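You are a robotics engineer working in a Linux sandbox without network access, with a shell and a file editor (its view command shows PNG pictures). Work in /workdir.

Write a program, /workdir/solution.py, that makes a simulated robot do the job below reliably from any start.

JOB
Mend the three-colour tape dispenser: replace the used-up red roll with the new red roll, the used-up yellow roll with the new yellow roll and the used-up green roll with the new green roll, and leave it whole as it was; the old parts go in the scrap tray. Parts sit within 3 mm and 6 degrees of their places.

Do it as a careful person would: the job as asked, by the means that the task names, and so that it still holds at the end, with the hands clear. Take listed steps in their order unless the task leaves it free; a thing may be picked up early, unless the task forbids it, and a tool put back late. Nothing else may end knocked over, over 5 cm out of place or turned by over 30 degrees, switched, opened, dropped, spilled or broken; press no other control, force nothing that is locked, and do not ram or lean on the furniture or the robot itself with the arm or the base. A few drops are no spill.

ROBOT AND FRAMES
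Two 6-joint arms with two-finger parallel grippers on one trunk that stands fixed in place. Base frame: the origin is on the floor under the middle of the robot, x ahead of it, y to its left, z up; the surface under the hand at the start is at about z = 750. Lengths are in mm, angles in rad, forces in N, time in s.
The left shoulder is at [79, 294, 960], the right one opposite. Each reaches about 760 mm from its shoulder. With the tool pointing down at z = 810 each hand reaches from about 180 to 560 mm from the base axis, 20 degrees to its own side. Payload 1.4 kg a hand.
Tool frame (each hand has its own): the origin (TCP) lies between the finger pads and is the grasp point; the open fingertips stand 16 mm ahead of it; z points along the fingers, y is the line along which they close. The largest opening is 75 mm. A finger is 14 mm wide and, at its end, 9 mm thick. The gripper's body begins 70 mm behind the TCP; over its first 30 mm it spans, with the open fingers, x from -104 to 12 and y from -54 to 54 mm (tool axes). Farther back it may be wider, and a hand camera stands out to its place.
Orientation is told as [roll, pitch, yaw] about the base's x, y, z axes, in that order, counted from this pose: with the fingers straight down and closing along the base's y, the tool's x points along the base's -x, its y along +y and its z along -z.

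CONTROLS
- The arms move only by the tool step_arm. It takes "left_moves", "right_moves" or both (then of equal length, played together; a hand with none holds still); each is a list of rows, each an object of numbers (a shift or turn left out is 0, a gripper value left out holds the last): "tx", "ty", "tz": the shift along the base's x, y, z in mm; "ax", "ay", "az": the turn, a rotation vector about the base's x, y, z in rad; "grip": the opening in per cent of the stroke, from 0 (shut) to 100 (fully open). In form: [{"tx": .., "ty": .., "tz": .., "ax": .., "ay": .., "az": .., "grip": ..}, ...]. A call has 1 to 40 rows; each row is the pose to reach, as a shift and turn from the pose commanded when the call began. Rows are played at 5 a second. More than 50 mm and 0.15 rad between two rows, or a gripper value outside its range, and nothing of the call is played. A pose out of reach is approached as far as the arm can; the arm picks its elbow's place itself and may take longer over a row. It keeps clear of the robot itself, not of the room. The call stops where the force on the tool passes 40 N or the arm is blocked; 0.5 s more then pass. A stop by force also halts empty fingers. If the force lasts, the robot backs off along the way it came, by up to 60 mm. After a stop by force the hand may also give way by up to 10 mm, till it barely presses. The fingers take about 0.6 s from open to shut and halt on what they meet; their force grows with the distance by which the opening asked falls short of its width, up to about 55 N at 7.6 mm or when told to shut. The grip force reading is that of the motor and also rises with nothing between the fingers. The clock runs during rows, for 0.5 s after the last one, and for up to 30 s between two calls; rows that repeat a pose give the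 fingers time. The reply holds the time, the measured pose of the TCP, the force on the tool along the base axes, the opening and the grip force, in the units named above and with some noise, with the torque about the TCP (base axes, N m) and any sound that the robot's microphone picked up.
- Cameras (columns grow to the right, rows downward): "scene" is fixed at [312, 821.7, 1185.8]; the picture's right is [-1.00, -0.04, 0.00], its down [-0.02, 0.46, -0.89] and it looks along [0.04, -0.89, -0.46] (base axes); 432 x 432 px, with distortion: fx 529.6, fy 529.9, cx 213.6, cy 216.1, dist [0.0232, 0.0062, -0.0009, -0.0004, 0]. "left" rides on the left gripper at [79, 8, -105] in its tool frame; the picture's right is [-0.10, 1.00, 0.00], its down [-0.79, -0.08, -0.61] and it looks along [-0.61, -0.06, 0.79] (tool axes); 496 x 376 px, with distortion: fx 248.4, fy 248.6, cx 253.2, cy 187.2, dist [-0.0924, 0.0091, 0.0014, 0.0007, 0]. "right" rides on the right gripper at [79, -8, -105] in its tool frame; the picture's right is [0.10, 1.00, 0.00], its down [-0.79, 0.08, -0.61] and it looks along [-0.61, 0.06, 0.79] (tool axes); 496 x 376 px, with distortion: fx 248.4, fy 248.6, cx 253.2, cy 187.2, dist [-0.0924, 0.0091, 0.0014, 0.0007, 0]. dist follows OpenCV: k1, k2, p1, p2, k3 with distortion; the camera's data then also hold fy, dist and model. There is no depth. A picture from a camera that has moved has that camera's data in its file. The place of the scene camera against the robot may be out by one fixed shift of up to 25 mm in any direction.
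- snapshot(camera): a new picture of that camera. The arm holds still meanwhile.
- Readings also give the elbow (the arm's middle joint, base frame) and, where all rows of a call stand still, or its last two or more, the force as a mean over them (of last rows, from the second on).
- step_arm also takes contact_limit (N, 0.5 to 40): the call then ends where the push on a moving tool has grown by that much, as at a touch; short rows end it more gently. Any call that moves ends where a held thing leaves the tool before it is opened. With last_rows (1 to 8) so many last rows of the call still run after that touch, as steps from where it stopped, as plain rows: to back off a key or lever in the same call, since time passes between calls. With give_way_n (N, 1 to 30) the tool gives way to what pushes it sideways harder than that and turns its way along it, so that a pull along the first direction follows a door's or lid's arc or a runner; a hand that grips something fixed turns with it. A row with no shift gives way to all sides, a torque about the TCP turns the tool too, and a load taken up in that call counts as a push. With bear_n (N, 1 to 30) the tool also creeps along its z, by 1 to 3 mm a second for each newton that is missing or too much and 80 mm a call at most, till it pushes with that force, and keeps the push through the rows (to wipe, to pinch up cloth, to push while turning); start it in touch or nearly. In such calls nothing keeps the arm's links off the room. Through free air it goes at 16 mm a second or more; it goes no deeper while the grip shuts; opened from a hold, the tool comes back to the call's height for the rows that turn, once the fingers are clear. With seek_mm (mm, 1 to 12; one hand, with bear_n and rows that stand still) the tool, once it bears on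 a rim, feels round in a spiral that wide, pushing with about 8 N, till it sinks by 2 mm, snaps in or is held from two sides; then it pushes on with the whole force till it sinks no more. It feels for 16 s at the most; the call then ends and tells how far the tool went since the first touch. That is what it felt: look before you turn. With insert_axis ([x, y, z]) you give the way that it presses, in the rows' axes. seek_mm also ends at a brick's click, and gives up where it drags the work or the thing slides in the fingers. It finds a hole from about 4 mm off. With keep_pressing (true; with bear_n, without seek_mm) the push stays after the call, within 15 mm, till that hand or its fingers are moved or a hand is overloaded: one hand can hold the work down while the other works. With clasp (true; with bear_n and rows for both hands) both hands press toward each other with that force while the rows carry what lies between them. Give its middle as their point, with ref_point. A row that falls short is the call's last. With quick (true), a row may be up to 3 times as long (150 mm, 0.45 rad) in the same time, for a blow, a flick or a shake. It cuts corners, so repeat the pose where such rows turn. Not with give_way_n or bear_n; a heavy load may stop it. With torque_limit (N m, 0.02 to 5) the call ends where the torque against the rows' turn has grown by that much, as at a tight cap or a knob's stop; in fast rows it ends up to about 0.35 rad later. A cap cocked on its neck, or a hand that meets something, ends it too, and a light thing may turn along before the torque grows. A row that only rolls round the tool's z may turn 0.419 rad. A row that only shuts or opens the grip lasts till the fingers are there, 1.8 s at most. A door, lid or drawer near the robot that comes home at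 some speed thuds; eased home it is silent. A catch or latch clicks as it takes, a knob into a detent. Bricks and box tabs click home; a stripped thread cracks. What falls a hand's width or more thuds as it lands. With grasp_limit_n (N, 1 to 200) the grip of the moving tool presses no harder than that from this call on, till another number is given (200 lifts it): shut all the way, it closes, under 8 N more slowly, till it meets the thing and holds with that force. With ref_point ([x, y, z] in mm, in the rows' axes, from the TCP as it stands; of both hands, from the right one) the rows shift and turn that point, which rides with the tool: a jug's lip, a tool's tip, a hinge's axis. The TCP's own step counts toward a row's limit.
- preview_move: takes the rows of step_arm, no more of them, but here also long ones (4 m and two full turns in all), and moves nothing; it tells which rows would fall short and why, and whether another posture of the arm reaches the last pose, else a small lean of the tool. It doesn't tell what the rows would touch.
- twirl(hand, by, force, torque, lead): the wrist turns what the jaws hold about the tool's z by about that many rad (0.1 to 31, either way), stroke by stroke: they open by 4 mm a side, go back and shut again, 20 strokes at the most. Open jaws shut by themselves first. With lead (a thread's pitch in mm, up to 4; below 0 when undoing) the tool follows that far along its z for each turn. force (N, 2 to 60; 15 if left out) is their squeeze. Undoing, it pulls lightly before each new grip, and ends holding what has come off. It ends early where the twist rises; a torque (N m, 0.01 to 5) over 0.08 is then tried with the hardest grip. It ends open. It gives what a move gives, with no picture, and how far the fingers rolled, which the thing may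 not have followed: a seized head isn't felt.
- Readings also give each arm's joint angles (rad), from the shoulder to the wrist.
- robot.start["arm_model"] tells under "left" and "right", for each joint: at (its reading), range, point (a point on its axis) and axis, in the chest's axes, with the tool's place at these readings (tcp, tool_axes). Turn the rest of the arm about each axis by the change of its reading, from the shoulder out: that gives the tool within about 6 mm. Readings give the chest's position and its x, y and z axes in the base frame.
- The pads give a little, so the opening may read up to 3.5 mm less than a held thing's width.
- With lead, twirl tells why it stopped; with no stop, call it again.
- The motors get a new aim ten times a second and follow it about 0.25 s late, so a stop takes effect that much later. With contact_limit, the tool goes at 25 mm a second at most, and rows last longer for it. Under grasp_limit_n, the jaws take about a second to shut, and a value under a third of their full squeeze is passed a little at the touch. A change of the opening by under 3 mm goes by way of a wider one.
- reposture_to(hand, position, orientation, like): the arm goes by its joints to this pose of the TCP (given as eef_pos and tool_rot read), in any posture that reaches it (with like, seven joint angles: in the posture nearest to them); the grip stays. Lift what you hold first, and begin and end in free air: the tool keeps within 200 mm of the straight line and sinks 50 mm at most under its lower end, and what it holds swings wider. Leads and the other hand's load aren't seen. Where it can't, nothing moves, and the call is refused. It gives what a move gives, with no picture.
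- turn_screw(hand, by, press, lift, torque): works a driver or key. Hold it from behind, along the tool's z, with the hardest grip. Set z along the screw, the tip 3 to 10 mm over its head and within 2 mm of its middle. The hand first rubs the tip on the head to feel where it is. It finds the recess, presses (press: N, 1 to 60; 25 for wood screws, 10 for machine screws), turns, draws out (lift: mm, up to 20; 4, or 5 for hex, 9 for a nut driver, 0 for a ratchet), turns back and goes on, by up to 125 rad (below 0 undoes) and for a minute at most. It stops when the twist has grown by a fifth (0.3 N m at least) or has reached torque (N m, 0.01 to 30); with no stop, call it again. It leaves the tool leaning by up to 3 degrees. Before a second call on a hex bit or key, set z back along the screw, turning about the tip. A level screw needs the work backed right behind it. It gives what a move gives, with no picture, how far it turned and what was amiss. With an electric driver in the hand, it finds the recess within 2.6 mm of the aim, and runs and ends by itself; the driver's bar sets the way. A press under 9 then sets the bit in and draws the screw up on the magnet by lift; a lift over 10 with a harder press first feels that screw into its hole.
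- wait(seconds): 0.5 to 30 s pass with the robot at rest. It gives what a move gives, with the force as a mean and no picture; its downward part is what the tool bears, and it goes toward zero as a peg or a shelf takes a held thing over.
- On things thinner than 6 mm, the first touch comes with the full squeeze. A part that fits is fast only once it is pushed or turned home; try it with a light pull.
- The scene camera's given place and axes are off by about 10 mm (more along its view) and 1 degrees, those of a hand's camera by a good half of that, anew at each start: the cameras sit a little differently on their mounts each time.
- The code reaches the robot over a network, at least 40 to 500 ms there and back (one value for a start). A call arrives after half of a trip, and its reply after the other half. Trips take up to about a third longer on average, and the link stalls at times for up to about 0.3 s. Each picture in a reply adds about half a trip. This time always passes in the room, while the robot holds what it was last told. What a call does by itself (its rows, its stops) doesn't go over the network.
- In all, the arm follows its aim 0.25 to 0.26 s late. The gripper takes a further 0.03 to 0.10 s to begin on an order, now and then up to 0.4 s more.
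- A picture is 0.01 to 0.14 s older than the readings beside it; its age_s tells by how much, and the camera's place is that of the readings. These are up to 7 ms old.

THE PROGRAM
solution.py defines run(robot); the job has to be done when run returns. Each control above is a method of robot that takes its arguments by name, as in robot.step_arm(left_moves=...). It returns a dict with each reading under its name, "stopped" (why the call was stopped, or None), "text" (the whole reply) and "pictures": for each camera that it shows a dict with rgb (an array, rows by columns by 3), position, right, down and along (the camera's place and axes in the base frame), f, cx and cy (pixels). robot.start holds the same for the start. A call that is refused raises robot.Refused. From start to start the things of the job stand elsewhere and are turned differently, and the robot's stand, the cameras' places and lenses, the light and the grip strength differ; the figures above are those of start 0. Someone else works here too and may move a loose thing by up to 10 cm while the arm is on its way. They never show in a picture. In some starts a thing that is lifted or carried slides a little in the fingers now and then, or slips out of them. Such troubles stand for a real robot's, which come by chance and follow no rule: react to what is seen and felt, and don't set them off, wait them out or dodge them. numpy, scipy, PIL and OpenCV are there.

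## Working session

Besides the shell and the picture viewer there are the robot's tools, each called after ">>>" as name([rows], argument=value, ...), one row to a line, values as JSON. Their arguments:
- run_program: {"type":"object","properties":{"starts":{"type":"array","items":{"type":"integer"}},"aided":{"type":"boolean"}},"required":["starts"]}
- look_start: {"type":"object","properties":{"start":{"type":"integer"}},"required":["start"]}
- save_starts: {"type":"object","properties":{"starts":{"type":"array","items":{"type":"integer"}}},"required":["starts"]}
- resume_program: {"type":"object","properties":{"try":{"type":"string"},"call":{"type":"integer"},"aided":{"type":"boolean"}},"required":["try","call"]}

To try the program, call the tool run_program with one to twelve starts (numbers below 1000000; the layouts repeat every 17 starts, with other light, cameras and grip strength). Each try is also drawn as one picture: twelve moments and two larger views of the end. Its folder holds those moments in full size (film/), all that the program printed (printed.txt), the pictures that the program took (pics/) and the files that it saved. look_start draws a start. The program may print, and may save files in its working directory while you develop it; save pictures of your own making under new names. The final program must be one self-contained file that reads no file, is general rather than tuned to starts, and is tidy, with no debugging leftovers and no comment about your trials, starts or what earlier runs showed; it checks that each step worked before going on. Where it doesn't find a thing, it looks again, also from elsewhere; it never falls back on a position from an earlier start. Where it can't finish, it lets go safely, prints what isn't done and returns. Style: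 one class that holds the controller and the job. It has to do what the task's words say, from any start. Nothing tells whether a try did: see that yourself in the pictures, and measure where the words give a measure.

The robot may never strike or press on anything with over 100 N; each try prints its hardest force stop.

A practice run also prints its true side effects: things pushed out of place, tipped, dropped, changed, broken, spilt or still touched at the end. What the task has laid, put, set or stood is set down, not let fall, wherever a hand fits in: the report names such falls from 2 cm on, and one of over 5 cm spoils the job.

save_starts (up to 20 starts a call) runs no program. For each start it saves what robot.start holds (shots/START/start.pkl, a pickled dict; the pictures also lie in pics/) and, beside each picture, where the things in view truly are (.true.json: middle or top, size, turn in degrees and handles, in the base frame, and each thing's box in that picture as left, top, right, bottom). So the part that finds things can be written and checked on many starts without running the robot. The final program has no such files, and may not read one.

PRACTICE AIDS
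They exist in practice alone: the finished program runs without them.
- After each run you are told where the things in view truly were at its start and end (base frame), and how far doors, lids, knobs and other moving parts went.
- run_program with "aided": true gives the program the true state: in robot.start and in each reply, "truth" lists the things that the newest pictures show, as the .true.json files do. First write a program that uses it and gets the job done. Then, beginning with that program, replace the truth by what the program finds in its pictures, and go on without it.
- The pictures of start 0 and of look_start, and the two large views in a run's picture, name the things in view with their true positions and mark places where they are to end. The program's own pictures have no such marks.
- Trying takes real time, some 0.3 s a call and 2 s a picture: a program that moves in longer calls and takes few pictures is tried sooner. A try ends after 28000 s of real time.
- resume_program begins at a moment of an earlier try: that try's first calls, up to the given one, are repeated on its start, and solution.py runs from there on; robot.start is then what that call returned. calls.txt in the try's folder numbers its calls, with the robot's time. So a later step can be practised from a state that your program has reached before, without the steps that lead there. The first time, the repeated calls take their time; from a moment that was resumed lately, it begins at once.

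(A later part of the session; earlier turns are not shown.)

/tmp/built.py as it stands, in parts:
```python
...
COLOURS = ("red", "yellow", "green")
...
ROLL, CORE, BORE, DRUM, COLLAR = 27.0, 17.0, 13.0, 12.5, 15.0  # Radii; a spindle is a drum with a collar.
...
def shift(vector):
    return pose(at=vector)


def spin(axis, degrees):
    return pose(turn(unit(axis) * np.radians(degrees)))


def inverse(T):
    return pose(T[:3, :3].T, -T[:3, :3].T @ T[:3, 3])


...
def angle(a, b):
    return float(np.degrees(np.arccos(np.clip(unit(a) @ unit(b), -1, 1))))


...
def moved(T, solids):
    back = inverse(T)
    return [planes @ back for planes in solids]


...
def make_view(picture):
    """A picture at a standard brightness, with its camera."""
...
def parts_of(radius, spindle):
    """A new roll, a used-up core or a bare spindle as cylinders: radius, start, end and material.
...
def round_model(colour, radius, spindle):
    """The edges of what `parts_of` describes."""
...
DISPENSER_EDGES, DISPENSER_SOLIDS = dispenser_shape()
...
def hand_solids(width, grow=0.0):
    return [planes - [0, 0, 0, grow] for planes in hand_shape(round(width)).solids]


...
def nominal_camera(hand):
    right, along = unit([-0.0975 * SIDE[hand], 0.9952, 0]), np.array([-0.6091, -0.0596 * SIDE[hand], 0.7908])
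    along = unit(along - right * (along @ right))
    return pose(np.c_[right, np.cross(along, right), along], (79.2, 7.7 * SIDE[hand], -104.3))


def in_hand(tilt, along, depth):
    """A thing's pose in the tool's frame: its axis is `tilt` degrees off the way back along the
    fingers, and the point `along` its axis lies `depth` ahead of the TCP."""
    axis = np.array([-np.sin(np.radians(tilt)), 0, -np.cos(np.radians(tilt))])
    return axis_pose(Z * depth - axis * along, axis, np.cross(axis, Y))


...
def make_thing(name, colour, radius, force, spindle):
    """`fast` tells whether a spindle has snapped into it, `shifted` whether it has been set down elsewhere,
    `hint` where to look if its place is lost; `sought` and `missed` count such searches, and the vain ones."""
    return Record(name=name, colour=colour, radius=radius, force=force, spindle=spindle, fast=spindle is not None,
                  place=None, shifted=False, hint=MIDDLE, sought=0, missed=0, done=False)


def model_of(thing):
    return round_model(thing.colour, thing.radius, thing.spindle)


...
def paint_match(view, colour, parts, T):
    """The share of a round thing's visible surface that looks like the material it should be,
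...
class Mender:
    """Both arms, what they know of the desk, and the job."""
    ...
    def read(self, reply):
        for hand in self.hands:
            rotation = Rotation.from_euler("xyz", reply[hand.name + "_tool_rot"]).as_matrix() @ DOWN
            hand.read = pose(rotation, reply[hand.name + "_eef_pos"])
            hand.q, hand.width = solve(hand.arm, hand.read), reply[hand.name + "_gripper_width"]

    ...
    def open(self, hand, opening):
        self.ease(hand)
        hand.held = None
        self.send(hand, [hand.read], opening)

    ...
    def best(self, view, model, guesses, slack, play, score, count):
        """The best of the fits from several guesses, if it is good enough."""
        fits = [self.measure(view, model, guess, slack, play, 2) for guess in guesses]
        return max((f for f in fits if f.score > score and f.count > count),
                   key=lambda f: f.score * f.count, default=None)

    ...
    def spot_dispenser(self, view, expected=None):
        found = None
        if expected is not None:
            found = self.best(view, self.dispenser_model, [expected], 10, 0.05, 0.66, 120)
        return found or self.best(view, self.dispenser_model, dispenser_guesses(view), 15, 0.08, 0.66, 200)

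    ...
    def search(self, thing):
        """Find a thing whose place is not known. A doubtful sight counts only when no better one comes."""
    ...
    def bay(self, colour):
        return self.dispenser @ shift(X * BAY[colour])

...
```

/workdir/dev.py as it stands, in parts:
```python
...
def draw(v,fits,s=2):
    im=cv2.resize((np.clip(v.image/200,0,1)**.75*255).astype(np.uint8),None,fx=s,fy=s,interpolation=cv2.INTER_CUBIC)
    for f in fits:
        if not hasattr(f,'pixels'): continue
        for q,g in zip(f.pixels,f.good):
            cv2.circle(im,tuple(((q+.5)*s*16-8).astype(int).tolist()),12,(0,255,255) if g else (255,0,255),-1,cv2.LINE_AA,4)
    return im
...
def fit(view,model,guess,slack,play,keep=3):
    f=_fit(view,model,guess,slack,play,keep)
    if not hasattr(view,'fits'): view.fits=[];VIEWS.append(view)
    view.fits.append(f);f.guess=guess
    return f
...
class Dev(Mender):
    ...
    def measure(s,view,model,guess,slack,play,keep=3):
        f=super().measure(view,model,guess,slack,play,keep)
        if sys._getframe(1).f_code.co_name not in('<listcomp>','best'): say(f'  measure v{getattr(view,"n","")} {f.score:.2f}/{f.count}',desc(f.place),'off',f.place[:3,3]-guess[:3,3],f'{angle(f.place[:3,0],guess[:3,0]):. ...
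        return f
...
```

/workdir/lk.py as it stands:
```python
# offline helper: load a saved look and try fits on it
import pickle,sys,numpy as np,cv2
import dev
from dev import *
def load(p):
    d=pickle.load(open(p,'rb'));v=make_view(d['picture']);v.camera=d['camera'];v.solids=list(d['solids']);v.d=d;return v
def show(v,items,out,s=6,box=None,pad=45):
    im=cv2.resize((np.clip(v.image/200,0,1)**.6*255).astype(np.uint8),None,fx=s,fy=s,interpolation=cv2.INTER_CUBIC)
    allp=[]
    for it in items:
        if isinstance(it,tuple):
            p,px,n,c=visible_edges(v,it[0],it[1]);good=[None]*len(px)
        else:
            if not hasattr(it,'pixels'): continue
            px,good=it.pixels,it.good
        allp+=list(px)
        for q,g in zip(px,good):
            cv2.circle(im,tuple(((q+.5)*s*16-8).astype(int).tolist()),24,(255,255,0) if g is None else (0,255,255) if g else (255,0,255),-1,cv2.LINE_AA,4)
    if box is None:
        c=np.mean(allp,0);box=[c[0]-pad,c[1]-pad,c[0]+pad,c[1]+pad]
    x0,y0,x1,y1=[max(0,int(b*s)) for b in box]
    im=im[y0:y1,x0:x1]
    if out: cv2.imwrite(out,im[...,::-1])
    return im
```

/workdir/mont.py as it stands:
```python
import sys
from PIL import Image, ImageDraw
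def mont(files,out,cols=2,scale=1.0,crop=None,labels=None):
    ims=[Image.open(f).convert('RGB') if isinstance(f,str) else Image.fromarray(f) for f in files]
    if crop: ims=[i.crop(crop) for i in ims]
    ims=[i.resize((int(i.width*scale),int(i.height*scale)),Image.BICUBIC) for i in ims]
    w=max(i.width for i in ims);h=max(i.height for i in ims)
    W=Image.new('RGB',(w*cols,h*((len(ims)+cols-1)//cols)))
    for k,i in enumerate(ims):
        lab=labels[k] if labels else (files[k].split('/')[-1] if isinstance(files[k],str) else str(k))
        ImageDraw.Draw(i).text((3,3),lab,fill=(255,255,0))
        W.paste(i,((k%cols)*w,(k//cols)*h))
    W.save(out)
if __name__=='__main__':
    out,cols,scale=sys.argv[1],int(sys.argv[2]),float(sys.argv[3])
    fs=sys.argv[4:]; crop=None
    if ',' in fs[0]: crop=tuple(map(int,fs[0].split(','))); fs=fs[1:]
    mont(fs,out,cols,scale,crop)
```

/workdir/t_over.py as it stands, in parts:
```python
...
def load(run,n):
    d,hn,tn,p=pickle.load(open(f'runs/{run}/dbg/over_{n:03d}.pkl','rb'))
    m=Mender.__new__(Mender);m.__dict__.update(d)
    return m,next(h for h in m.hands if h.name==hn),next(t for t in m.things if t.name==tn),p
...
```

View /workdir/v/m.jpg

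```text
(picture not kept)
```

```bash
cd /workdir && cat t_insp.py | head -40; cat runs/043_start777777/pics/374_right.json | head -c 700
```

```text
import glob,re,pickle,sys
from lk import *
import dev
cases=[]
for d in sorted(glob.glob('runs/02[345]_start*')):
    L=open(d+'/log.txt').read().split('\n')
    start=None
    for i,l in enumerate(L):
        if '== inspect' in l:
            col=l.split()[-2];m=re.search(r'measure v(\d+)',L[i+1])
            if not m: continue
            f=glob.glob(f'{d}/dbg/{int(m.group(1)):03d}_*.pkl')
            if f: cases.append((d,col,f[0]))
def truth_along(d,col,dd):
    tr={t['name']:t for t in dd['truth'] if 'centre' in t}
    disp=[t for t in dd['truth'] if 'dispenser' in t['name']]
    return tr.get(col+' roll'),disp
if __name__=='__main__':
    print(len(cases))
    d,col,f=cases[-1];v=load(f);print(truth_along(d,col,v.d))
    print(v.d['truth'])
    def variant(g,gb):
        def rm(colour,radius,spindle):
            hue, parts = HUE[colour], parts_of(radius, spindle)
            solids = [cylinder(r, start, end, -0.7) for r, start, end, _ in parts[:1] + parts[1 + (radius > DRUM):]]
            def model(eye):
                face, outline, edges = np.sign(eye[0]) * HALF, hue, []
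                edges += rims(eye, radius-gb, -HALF, HALF, outline)
                edges.append(flanks(eye, radius - g, -HALF, HALF, outline))
                edges.append(arc(eye, CORE, face, (0, 1), hue * 0.5 + DARK * 0.7))
                drum, collar = ((r - GLOSS, start, end, DARK) for r, start, end, _ in parts[-3:-1])
                edges += [rims(eye, *drum)[0], flanks(eye, *drum), flanks(eye, *collar), rims(eye, *collar)[1]]
                return joined(edges), solids
            return model
        return rm
    res={}
    for d,col,f in cases:
        v=load(f);roll,disp=truth_along(d,col,v.d)
        D=[t for t in disp if 'three' in t['name']]
        if not roll or not D or abs(roll['centre'][2]-795)>1: continue
{"position": [370.6, -306.8, 881.7], "right": [-0.996, 0.0898, 0.0033], "down": [0.029, 0.2848, 0.9582], "along": [0.0852, 0.9544, -0.2862], "f": 248.4, "cx": 253.2, "cy": 187.2, "fy": 248.6, "dist": [-0.0924, 0.0091, 0.0014, 0.0007, 0], "model": "radial", "age_s": 0.035}
```

```bash
cd /workdir && cat > t_777.py <<'E'
import json,sys,numpy as np,cv2
from PIL import Image
from dev import *
from mont import mont
def pic(run,name):
    p=json.load(open(f'runs/{run}/pics/{name}.json'));p['rgb']=np.array(Image.open(f'runs/{run}/pics/{name}.png').convert('RGB'));return make_view(p)
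def mender(filled):
    m=Mender.__new__(Mender)
    m.cores={c:make_thing(f"used-up {c} roll",c,CORE,12,0) for c in COLOURS};m.rolls={c:make_thing(f"new {c} roll",c,ROLL,18,0) for c in COLOURS}
    m.spindles={c:make_thing(f"spindle of the {c} roll",c,DRUM,22,0) for c in COLOURS};m.things=[*m.cores.values(),*m.rolls.values(),*m.spindles.values()]
    m.bays={c:{'n':m.rolls,'o':m.cores}[k][c] if k!='-' else None for c,k in zip(COLOURS,filled)};m.hands=[];m.tray=None
    return m
if __name__=='__main__':
    ims=[];labs=[]
    for name,w in(('374_right',66),('381_right',75),('383_right',75),('385_right',75),('390_right',68),('392_right',68)):
        v=pic('043_start777777',name);m=mender('nno');v.solids=moved(inverse(nominal_camera('right')),hand_solids(w,1.0)[:3])
        D=shift((382,-173,795))@spin(Z,82)
        f=m.best(v,m.dispenser_model,[D],25,.1,.6,100) or m.spot_dispenser(v)
        if not f: print(name,'no dispenser');continue
        v.solids+=moved(f.T,DISPENSER_SOLIDS);m.dispenser=f.place;roll=m.rolls['yellow'];out=[]
        for flip in(0,180):
            g=m.measure(v,model_of(roll),m.bay('yellow')@spin(Z,flip),10,.1);l=inverse(m.bay('yellow'))@g.place
            paint=paint_match(v,'yellow',parts_of(ROLL,0),g.T)[0]
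            print(name,f'disp {f.score:.2f}/{f.count} flip {flip} {g.score:.2f}/{g.count} paint {paint:.2f}',l[:3,3],f'{angle(l[:3,0],X):.1f}');out.append(g)
        ims.append(draw(v,[f,out[0]])[:500,150:850]);labs.append(name)
    mont(ims,'v/m.jpg',3,.9,labels=labs)
E
python3 t_777.py
```

```text
374_right disp 0.79/201 flip 0 0.34/40 paint 0.84 [ 1.4  1.1 11.2] 2.7
374_right disp 0.79/201 flip 180 0.32/36 paint 0.86 [-0.5 -0.  11.2] 178.1
381_right disp 0.88/388 flip 0 0.39/69 paint 0.94 [ 6.7 -5.6  6.2] 7.0
381_right disp 0.88/388 flip 180 0.43/65 paint 0.98 [ 4.3 -3.5  8.5] 172.1
383_right disp 0.86/384 flip 0 0.45/78 paint 0.93 [ 2.1  0.  12.9] 8.1
383_right disp 0.86/384 flip 180 0.47/74 paint 0.96 [ 5.  -3.1  8.6] 172.3
385_right disp 0.89/332 flip 0 0.60/97 paint 0.94 [ 4.5 -5.3  9.4] 11.2
385_right disp 0.89/332 flip 180 0.51/73 paint 0.95 [ 4.8 -3.5  9.9] 174.2
390_right disp 0.92/256 flip 0 0.62/93 paint 0.88 [-0.3  0.1 12.4] 5.9
390_right disp 0.92/256 flip 180 0.50/68 paint 0.89 [ 0.   0.1 11.7] 175.5
392_right disp 0.90/264 flip 0 0.44/72 paint 0.86 [-0.3 -0.  11.6] 4.6
392_right disp 0.90/264 flip 180 0.41/57 paint 0.88 [ 0.  -0.1 11. ] 176.2
```

View /workdir/v/m.jpg

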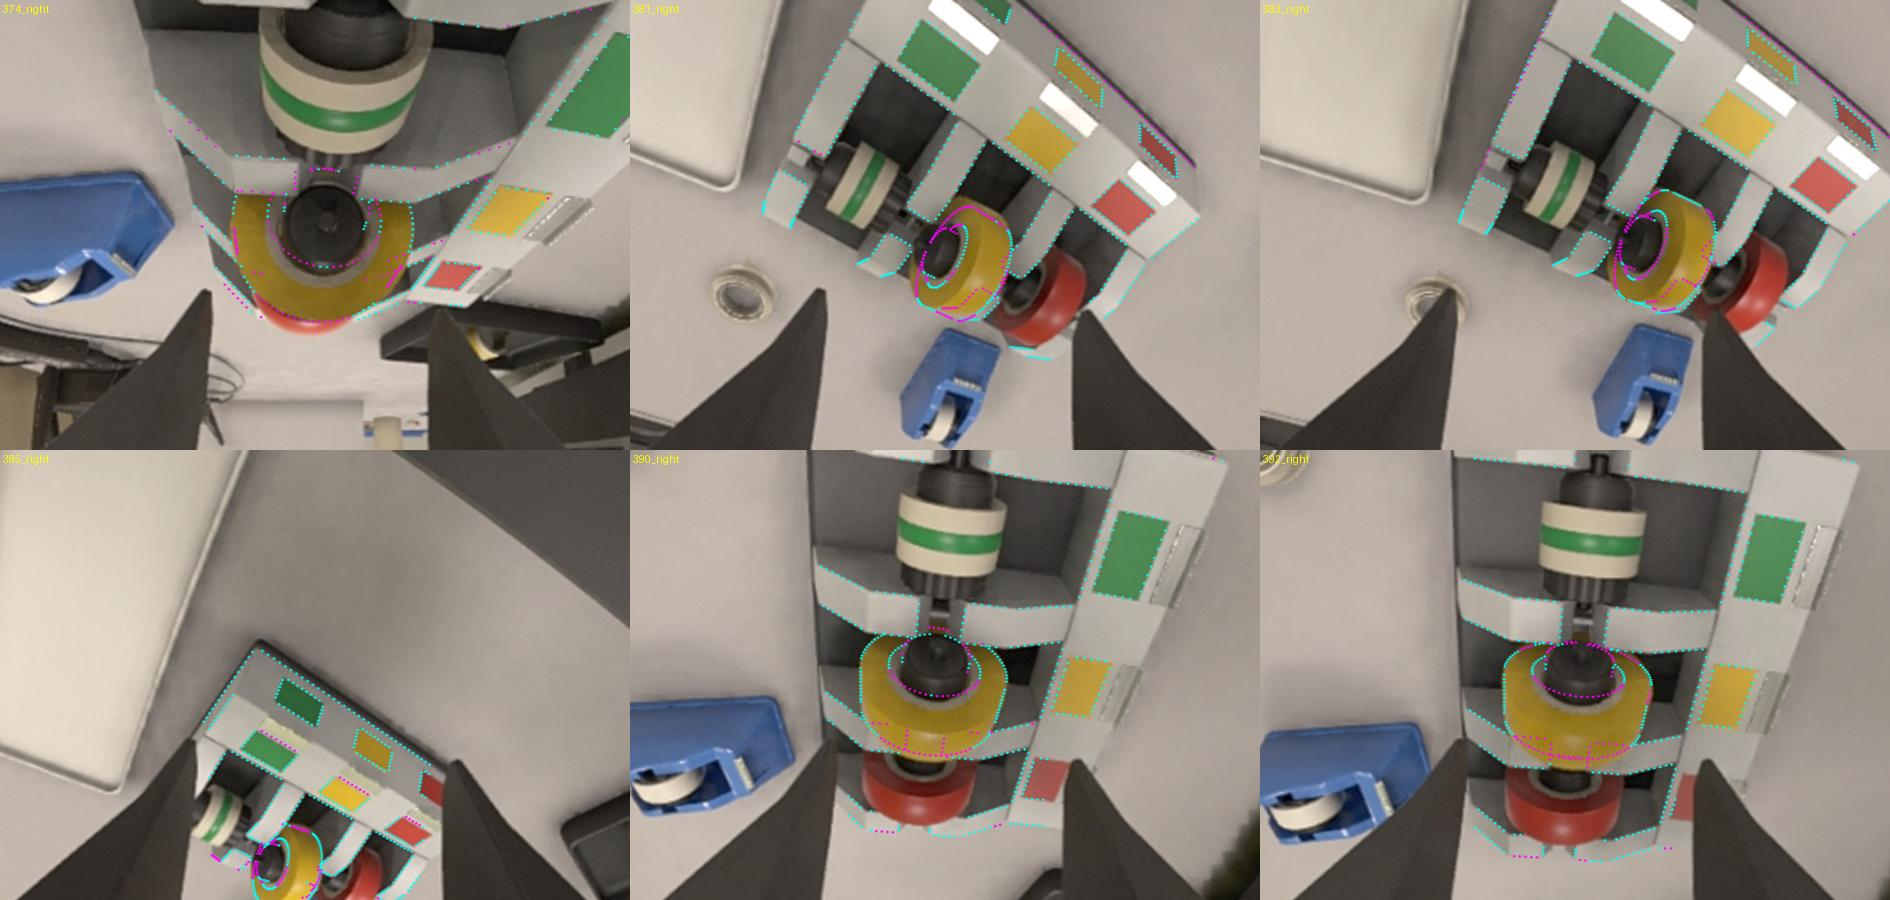

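```bash
cd /workdir && cat > t_flip.py <<'E'
import glob,pickle,sys,numpy as np,re
from multiprocessing import Pool
from dev import *
def one(f):
    d=pickle.load(open(f,'rb'))
    if not d['held'] or 'spindle' in d['held']: return
    n=int(f[-9:-6]);log=open(f.split('dbg')[0]+'log.txt').read()
    m=re.search(rf'\[{n} t\d+\]   held .* sp (\S+)',log)
    if not m or m.group(1)!='0': return
    col=d['held'].split()[1];R=ROLL if d['held'].startswith('new') else CORE
    v=make_view(d['picture']);v.camera=d['camera'];v.solids=d['solids'][:9]
    T=inverse(d['mount'])@d['holds'];out=[]
    for flip in(0,180):
        g=fit(v,round_model(col,R,0),T@spin(Y,flip),8,.15);g.paint=paint_match(v,col,parts_of(R,0),g.T)[0];out+=[g.score,g.count,g.paint]
    return (f[5:],R,d['holds'][0,0],d['holds'][2,0],*out)
if __name__=='__main__':
    fs=sorted(glob.glob('runs/04[02]_start*/dbg/[0-9]*.pkl')+glob.glob('runs/03[79]_start*/dbg/[0-9]*.pkl'))
    with Pool(6) as p: R=[r for r in p.map(one,fs,20) if r]
    pickle.dump(R,open('/tmp/flip.pkl','wb'))
    for rad in(CORE,ROLL):
      for lab,sel in(('nose to cam',lambda r:r[2]<-.7),('collar to cam',lambda r:r[2]>.7),('top',lambda r:abs(r[2])<=.7)):
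        A=np.array([r[4:] for r in R if r[1]==rad and sel(r)])
        if not len(A): continue
        q=lambda x:np.round(np.percentile(x,[0,2,10,50,90,100]),2).tolist()
        print(rad,lab,len(A),'\n  score',q(A[:,0]),'\n  dscore',q(A[:,0]-A[:,3]),'\n  dcount',q(A[:,1]-A[:,4]),'\n  dpaint',q(A[:,2]-A[:,5]),'\n  dagree',q(A[:,0]*A[:,2]**2-A[:,3]*A[:,5]**2))
E
nproc; time python3 t_flip.py
```

```text
2
Still running in the background as job /tmp/bash_jobs.1000/f399e82f5f12 (pid 14919).
```

```bash
cd /workdir && ps aux | grep t_flip | head; ls runs/04[02]_start*/dbg/[0-9]*.pkl runs/03[79]_start*/dbg/[0-9]*.pkl | wc -l
```

```text
agent    14963  0.0  0.0   4320  2660 ?        S    06:56   0:00 grep t_flip
2450
```

```bash
cd /workdir && kill -- -$(cat /tmp/bash_jobs.1000/f399e82f5f12/pid); sleep 1; sed -i 's/^from dev import \*/from solution import */; s/Pool(6)/Pool(2)/' t_flip.py && time OMP_NUM_THREADS=1 OPENBLAS_NUM_THREADS=1 timeout 550 python3 t_flip.py
```

```text
17.0 nose to cam 54 
  score [0.55, 0.59, 0.63, 0.72, 0.81, 0.86] 
  dscore [-0.05, -0.04, 0.01, 0.13, 0.24, 0.28] 
  dcount [17.0, 18.0, 21.0, 34.5, 43.7, 45.0] 
  dpaint [-0.1, -0.07, -0.05, 0.03, 0.1, 0.17] 
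  dagree [-0.08, -0.07, -0.03, 0.11, 0.24, 0.33]
17.0 collar to cam 113 
  score [0.55, 0.65, 0.82, 0.9, 0.94, 0.96] 
  dscore [0.03, 0.11, 0.2, 0.32, 0.39, 0.44] 
  dcount [-19.0, -12.76, -2.8, 11.0, 23.0, 29.0] 
  dpaint [-0.05, -0.01, 0.01, 0.06, 0.11, 0.22] 
  dagree [-0.01, 0.07, 0.21, 0.33, 0.42, 0.52]
27.0 nose to cam 71 
  score [0.65, 0.66, 0.73, 0.86, 0.95, 0.98] 
  dscore [0.05, 0.06, 0.1, 0.16, 0.2, 0.23] 
  dcount [15.0, 16.8, 21.0, 32.0, 37.0, 43.0] 
  dpaint [0.0, 0.01, 0.02, 0.05, 0.08, 0.09] 
  dagree [0.09, 0.12, 0.14, 0.2, 0.25, 0.3]
27.0 collar to cam 267 
  score [0.43, 0.57, 0.61, 0.75, 0.86, 0.95] 
  dscore [-0.03, 0.06, 0.09, 0.18, 0.26, 0.29] 
  dcount [-9.0, 5.0, 10.0, 23.0, 33.0, 38.0] 
  dpaint [0.01, 0.02, 0.03, 0.05, 0.07, 0.09] 
  dagree [0.0, 0.09, 0.13, 0.21, 0.3, 0.32]
27.0 top 166 
  score [0.48, 0.51, 0.58, 0.69, 0.75, 0.82] 
  dscore [0.01, 0.03, 0.06, 0.14, 0.2, 0.24] 
  dcount [3.0, 7.0, 10.0, 18.0, 27.0, 31.0] 
  dpaint [0.03, 0.03, 0.04, 0.07, 0.09, 0.18] 
  dagree [0.04, 0.08, 0.12, 0.18, 0.24, 0.33]
real	4m15.287s
user	7m50.764s
sys	0m23.355s
```

```bash
cd /workdir && python3 - <<'E'
import pickle,numpy as np
R=pickle.load(open('/tmp/flip.pkl','rb'))
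for name,m in(('s*c*p2',lambda s,c,p:s*c*p**2),('s*c*p4',lambda s,c,p:s*c*p**4),('s2*c*p2',lambda s,c,p:s*s*c*p**2),('s*c',lambda s,c,p:s*c)):
  print(name)
  for rad in(17,27):
    for lab,sel in(('nose',lambda r:r[2]<-.7),('collar',lambda r:r[2]>.7),('top',lambda r:abs(r[2])<=.7)):
        A=np.array([r[4:] for r in R if r[1]==rad and sel(r)])
        if len(A): print('  ',rad,lab,len(A),np.round(np.percentile(m(*A[:,:3].T)/m(*A[:,3:].T),[0,2,10,50]),2))
E
cat > /tmp/t.py <<'E'
import sys;sys.path.insert(0,'/workdir')
from t_777 import *
cam=nominal_camera('right')
for name in('353_right','360_right','400_right','403_right','438_right','441_right','444_right','680_right'):
    v=pic('043_start777777',name);v.solids=moved(inverse(cam),hand_solids(52,1.0)[:3]);o=[]
    for flip in(0,180):
        fs=[fit(v,round_model('yellow',ROLL,0),inverse(cam)@in_hand(t,0,10)@spin(Y,flip),12,.15) for t in(-75,-60,-45,-90)]
        g=max(fs,key=lambda f:f.score*f.count);p=paint_match(v,'yellow',parts_of(ROLL,0),g.T)[0];o.append((round(g.score,2),int(g.count),round(p,2),round(g.score*g.count*p**4),np.round((cam@g.T)[:3,0],2).tolist()))
    print(name,o)
E
python3 /tmp/t.py
```

```text
s*c*p2
   17 nose 54 [1.1  1.11 1.26 2.22]
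   17 collar 113 [0.79 0.99 1.45 2.04]
   27 nose 71 [1.35 1.44 1.53 1.75]
   27 collar 267 [0.9  1.33 1.47 1.84]
   27 top 166 [1.31 1.37 1.46 1.78]
s*c*p4
   17 nose 54 [0.98 1.   1.11 2.19]
   17 collar 113 [0.64 0.98 1.53 2.31]
   27 nose 71 [1.45 1.54 1.64 1.91]
   27 collar 267 [0.95 1.45 1.64 2.07]
   27 top 166 [1.48 1.55 1.66 2.05]
s2*c*p2
   17 nose 54 [1.03 1.07 1.29 2.7 ]
   17 collar 113 [0.92 1.16 1.93 3.18]
   27 nose 71 [1.47 1.57 1.77 2.1 ]
   27 collar 267 [0.86 1.46 1.71 2.42]
   27 top 166 [1.37 1.47 1.65 2.22]
s*c
   17 nose 54 [1.17 1.18 1.35 1.91]
   17 collar 113 [0.78 1.01 1.3  1.78]
   27 nose 71 [1.24 1.28 1.42 1.57]
   27 collar 267 [0.85 1.18 1.31 1.65]
   27 top 166 [1.08 1.15 1.25 1.54]
353_right [(np.float64(0.7), 103, np.float64(0.93), 53, [0.81, -0.0, -0.58]), (np.float64(0.86), 132, np.float64(0.94), 89, [-0.81, -0.02, 0.58])]
360_right [(np.float64(0.75), 111, np.float64(0.93), 61, [0.82, -0.0, -0.58]), (np.float64(0.92), 142, np.float64(0.95), 107, [-0.81, 0.0, 0.59])]
400_right [(np.float64(0.54), 82, np.float64(0.87), 26, [0.95, 0.01, -0.3]), (np.float64(0.65), 105, np.float64(0.95), 56, [-0.95, -0.01, 0.3])]
403_right [(np.float64(0.64), 97, np.float64(0.87), 36, [0.96, 0.01, -0.29]), (np.float64(0.75), 121, np.float64(0.96), 77, [-0.96, -0.02, 0.3])]
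438_right [(np.float64(0.72), 111, np.float64(0.92), 58, [0.83, -0.01, -0.56]), (np.float64(0.52), 84, np.float64(0.84), 22, [-0.84, -0.01, 0.55])]
441_right [(np.float64(0.7), 105, np.float64(0.94), 57, [0.83, -0.01, -0.56]), (np.float64(0.52), 83, np.float64(0.86), 23, [-0.83, 0.0, 0.56])]
444_right [(np.float64(0.77), 113, np.float64(0.96), 73, [0.82, -0.01, -0.58]), (np.float64(0.54), 85, np.float64(0.87), 26, [-0.82, 0.0, 0.57])]
680_right [(np.float64(0.7), 101, np.float64(0.93), 53, [0.82, -0.01, -0.57]), (np.float64(0.85), 132, np.float64(0.95), 91, [-0.8, -0.0, 0.6])]
```

```bash
cd /workdir && cat > /tmp/t.py <<'E'
import sys;sys.path.insert(0,'/workdir')
from t_777 import *
ims=[];labs=[]
for run,name,w,D in(('043_start777777','374_right',66,shift((382,-173,795))@spin(Z,82)),('043_start777777','392_right',68,shift((382,-173,795))@spin(Z,82)),('041_start252','312_left',66,shift((482,-24,795))@spin(Z,122)),('041_start252','318_left',75,shift((482,-24,795))@spin(Z,122)),('041_start252','348_left',66,shift((482,-24,795))@spin(Z,122)),('043_start777777','695_right',66,shift((382,-173,795))@spin(Z,82))):
    v=pic(run,name);m=mender('nno' if name!='695_right' else 'nnn');v.solids=moved(inverse(nominal_camera(name[4:])),hand_solids(w,1.0)[:3])
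    f=m.best(v,m.dispenser_model,[D],35,.15,.55,100) or m.spot_dispenser(v)
    if not f: print(name,'no dispenser');continue
    v.solids+=moved(f.T,DISPENSER_SOLIDS);m.dispenser=f.place;roll=m.rolls['yellow'];out=[]
    for tilt in(0,28,-28):
        g=m.measure(v,model_of(roll),m.bay('yellow')@shift(Z*abs(tilt)*.42)@spin(Y,tilt),10,.1 if not tilt else .15);l=inverse(m.bay('yellow'))@g.place
        paint=paint_match(v,'yellow',parts_of(ROLL,0),g.T)[0]
        print(name,f'disp {f.score:.2f}/{f.count} tilt {tilt} {g.score:.2f}/{g.count} paint {paint:.2f}',l[:3,3],f'{np.degrees(np.arcsin(-l[2,0])):.1f}');out.append(g)
    ims.append(draw(v,[f,max(out,key=lambda g:g.score*g.count)])[:500,150:850]);labs.append(name)
mont(ims,'v/m.jpg',3,.9,labels=labs)
E
python3 /tmp/t.py
```

```text
374_right disp 0.80/204 tilt 0 0.31/37 paint 0.84 [ 1.6  1.1 11.3] -1.0
374_right disp 0.80/204 tilt 28 0.82/100 paint 0.92 [ 0.8  1.  11.8] 24.7
374_right disp 0.80/204 tilt -28 0.38/49 paint 0.76 [ 0.3  1.  15.9] -25.3
392_right disp 0.90/264 tilt 0 0.44/72 paint 0.85 [-0.3 -0.  11.5] 4.5
392_right disp 0.90/264 tilt 28 0.85/128 paint 0.96 [ 0.3  0.  11.9] 20.8
392_right disp 0.90/264 tilt -28 0.22/36 paint 0.48 [-3.1  0.1 13.4] -26.4
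312_left no dispenser
318_left disp 0.75/208 tilt 0 0.54/60 paint 0.92 [ 3.5  0.5 11. ] 3.6
318_left disp 0.75/208 tilt 28 0.93/120 paint 0.96 [-1.7  0.6 11. ] 18.2
318_left disp 0.75/208 tilt -28 0.30/39 paint 0.69 [-3.2 -0.4  9.9] -30.8
348_left no dispenser
695_right disp 0.83/201 tilt 0 0.99/73 paint 0.85 [-0.5  0.7  0.3] 1.8
695_right disp 0.83/201 tilt 28 0.42/35 paint 0.78 [ 6.2  0.3 -1.3] 27.6
695_right disp 0.83/201 tilt -28 0.27/21 paint 0.81 [1.6 1.4 2.8] -26.1
```

View /workdir/v/m.jpg

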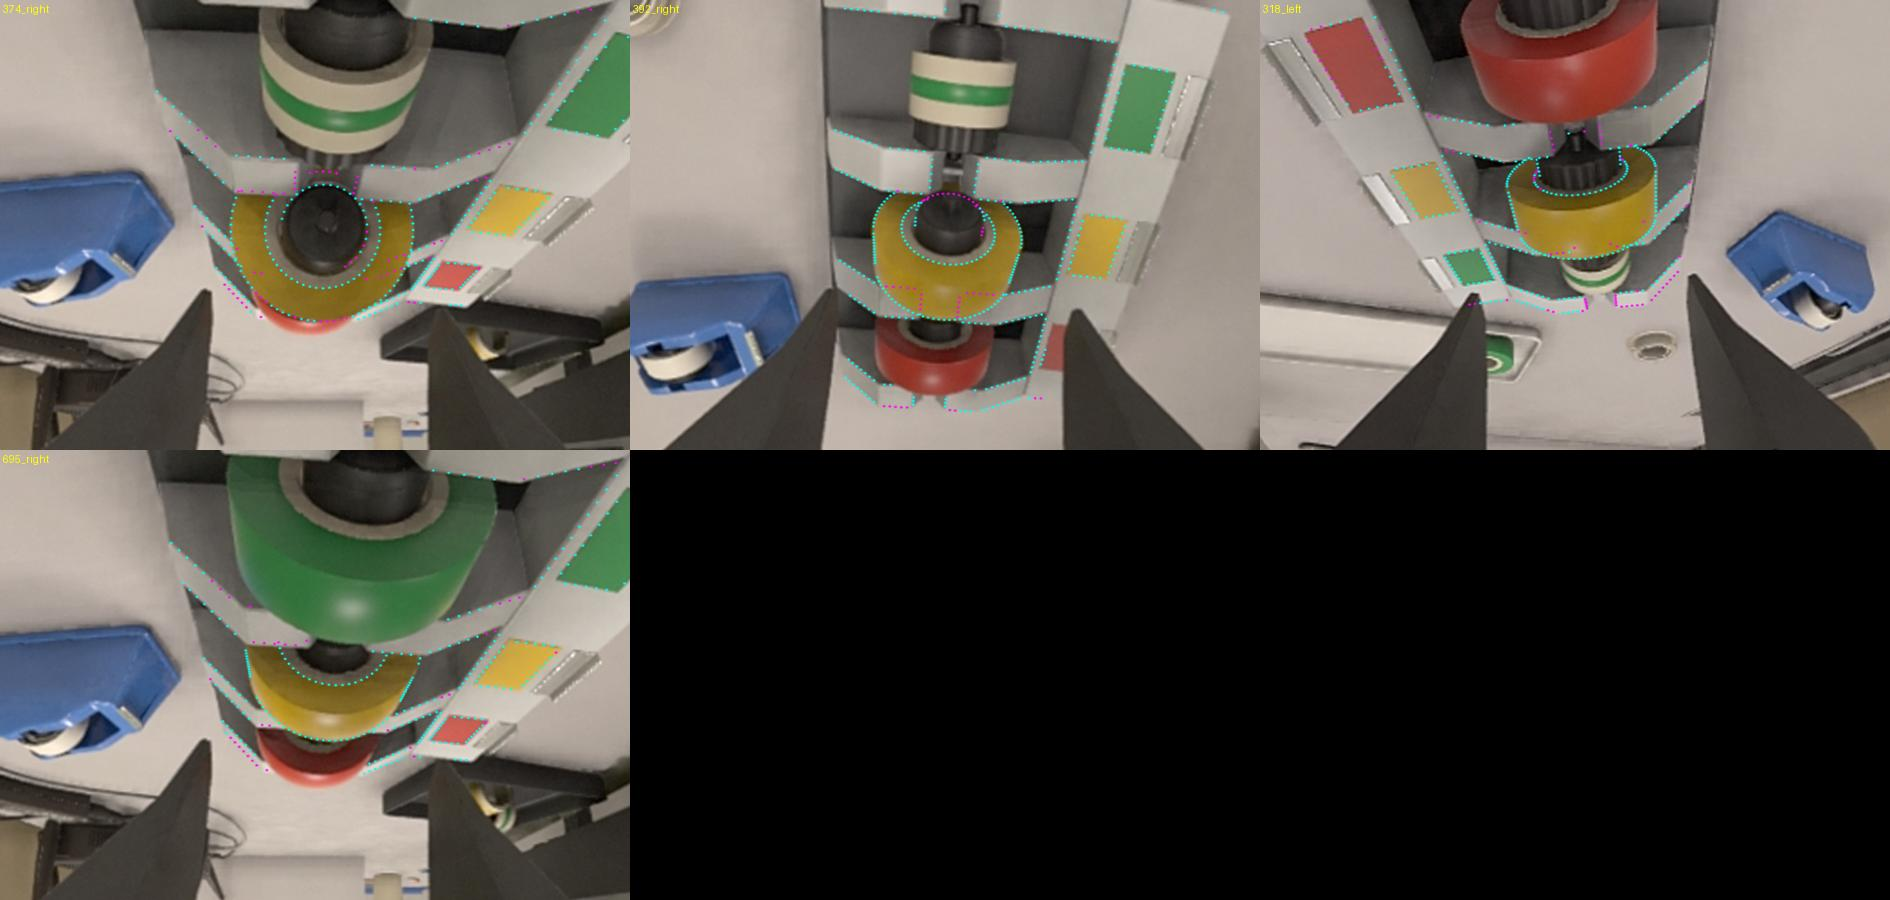

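```bash
cd /workdir && cat src/[a-z]_*.py | cmp - solution.py && cmp solution.py old/solution_041.py && wc -l src/*.py solution.py && ls
```

```text
   222 src/a_geometry.py
   145 src/b_vision.py
   228 src/c_models.py
   200 src/d_find.py
   254 src/e_robot.py
   337 src/f_see.py
   227 src/g_plan.py
   376 src/h_job.py
  1989 solution.py
  3978 total
C
G
H
L
S
S2
V
__pycache__
base.py
dev.py
drops.off
fit0.py
fit1.pkl
fit1.py
fit2.py
fit3.py
fit4.py
fit5.pkl
fit5.py
lg.py
lk.py
mock.py
mont.py
old
pics
reach.py
runs
shots
show_truth.py
solution.py
src
start0
sub.py
t_34.py
t_777.py
t_a.py
t_bay.py
t_bias.py
t_black.py
t_black2.py
t_body.py
t_close.py
t_cost.py
t_creep.py
t_edge.py
t_edge2.py
t_find.py
t_flip.py
t_geo.py
t_guard.py
t_guard2.py
t_guard3.py
t_hand.py
t_heel.py
t_held.py
t_held2.py
t_ho.py
t_ho2.py
t_ho3.py
t_ho4.py
t_how.py
t_how2.py
t_insp.py
t_jam.py
t_jam2.py
t_jam3.py
t_jam4.py
t_lag.py
t_loose.py
t_loose2.py
t_maps.py
t_meet.py
t_moved.py
t_nose.py
t_nose2.py
t_over.py
t_paint.py
t_paint2.py
t_paint3.py
t_paint4.py
t_pairs.py
t_pairs2.py
t_pairs3.py
t_picks.py
t_plan.py
t_pm.py
t_replay.py
t_rim.py
t_rim2.py
t_rim3.py
t_rim4.py
t_rim5.py
t_ro.py
t_roles.py
t_room.py
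t_room2.py
t_seatg.py
t_sp.py
t_sp2.py
t_spot.py
t_swing.py
t_top.py
t_tr.py
t_track.py
t_tray.py
v
vis.py
x_body.py
x_body2.py
x_drop.py
x_lag.py
zoom.py
```

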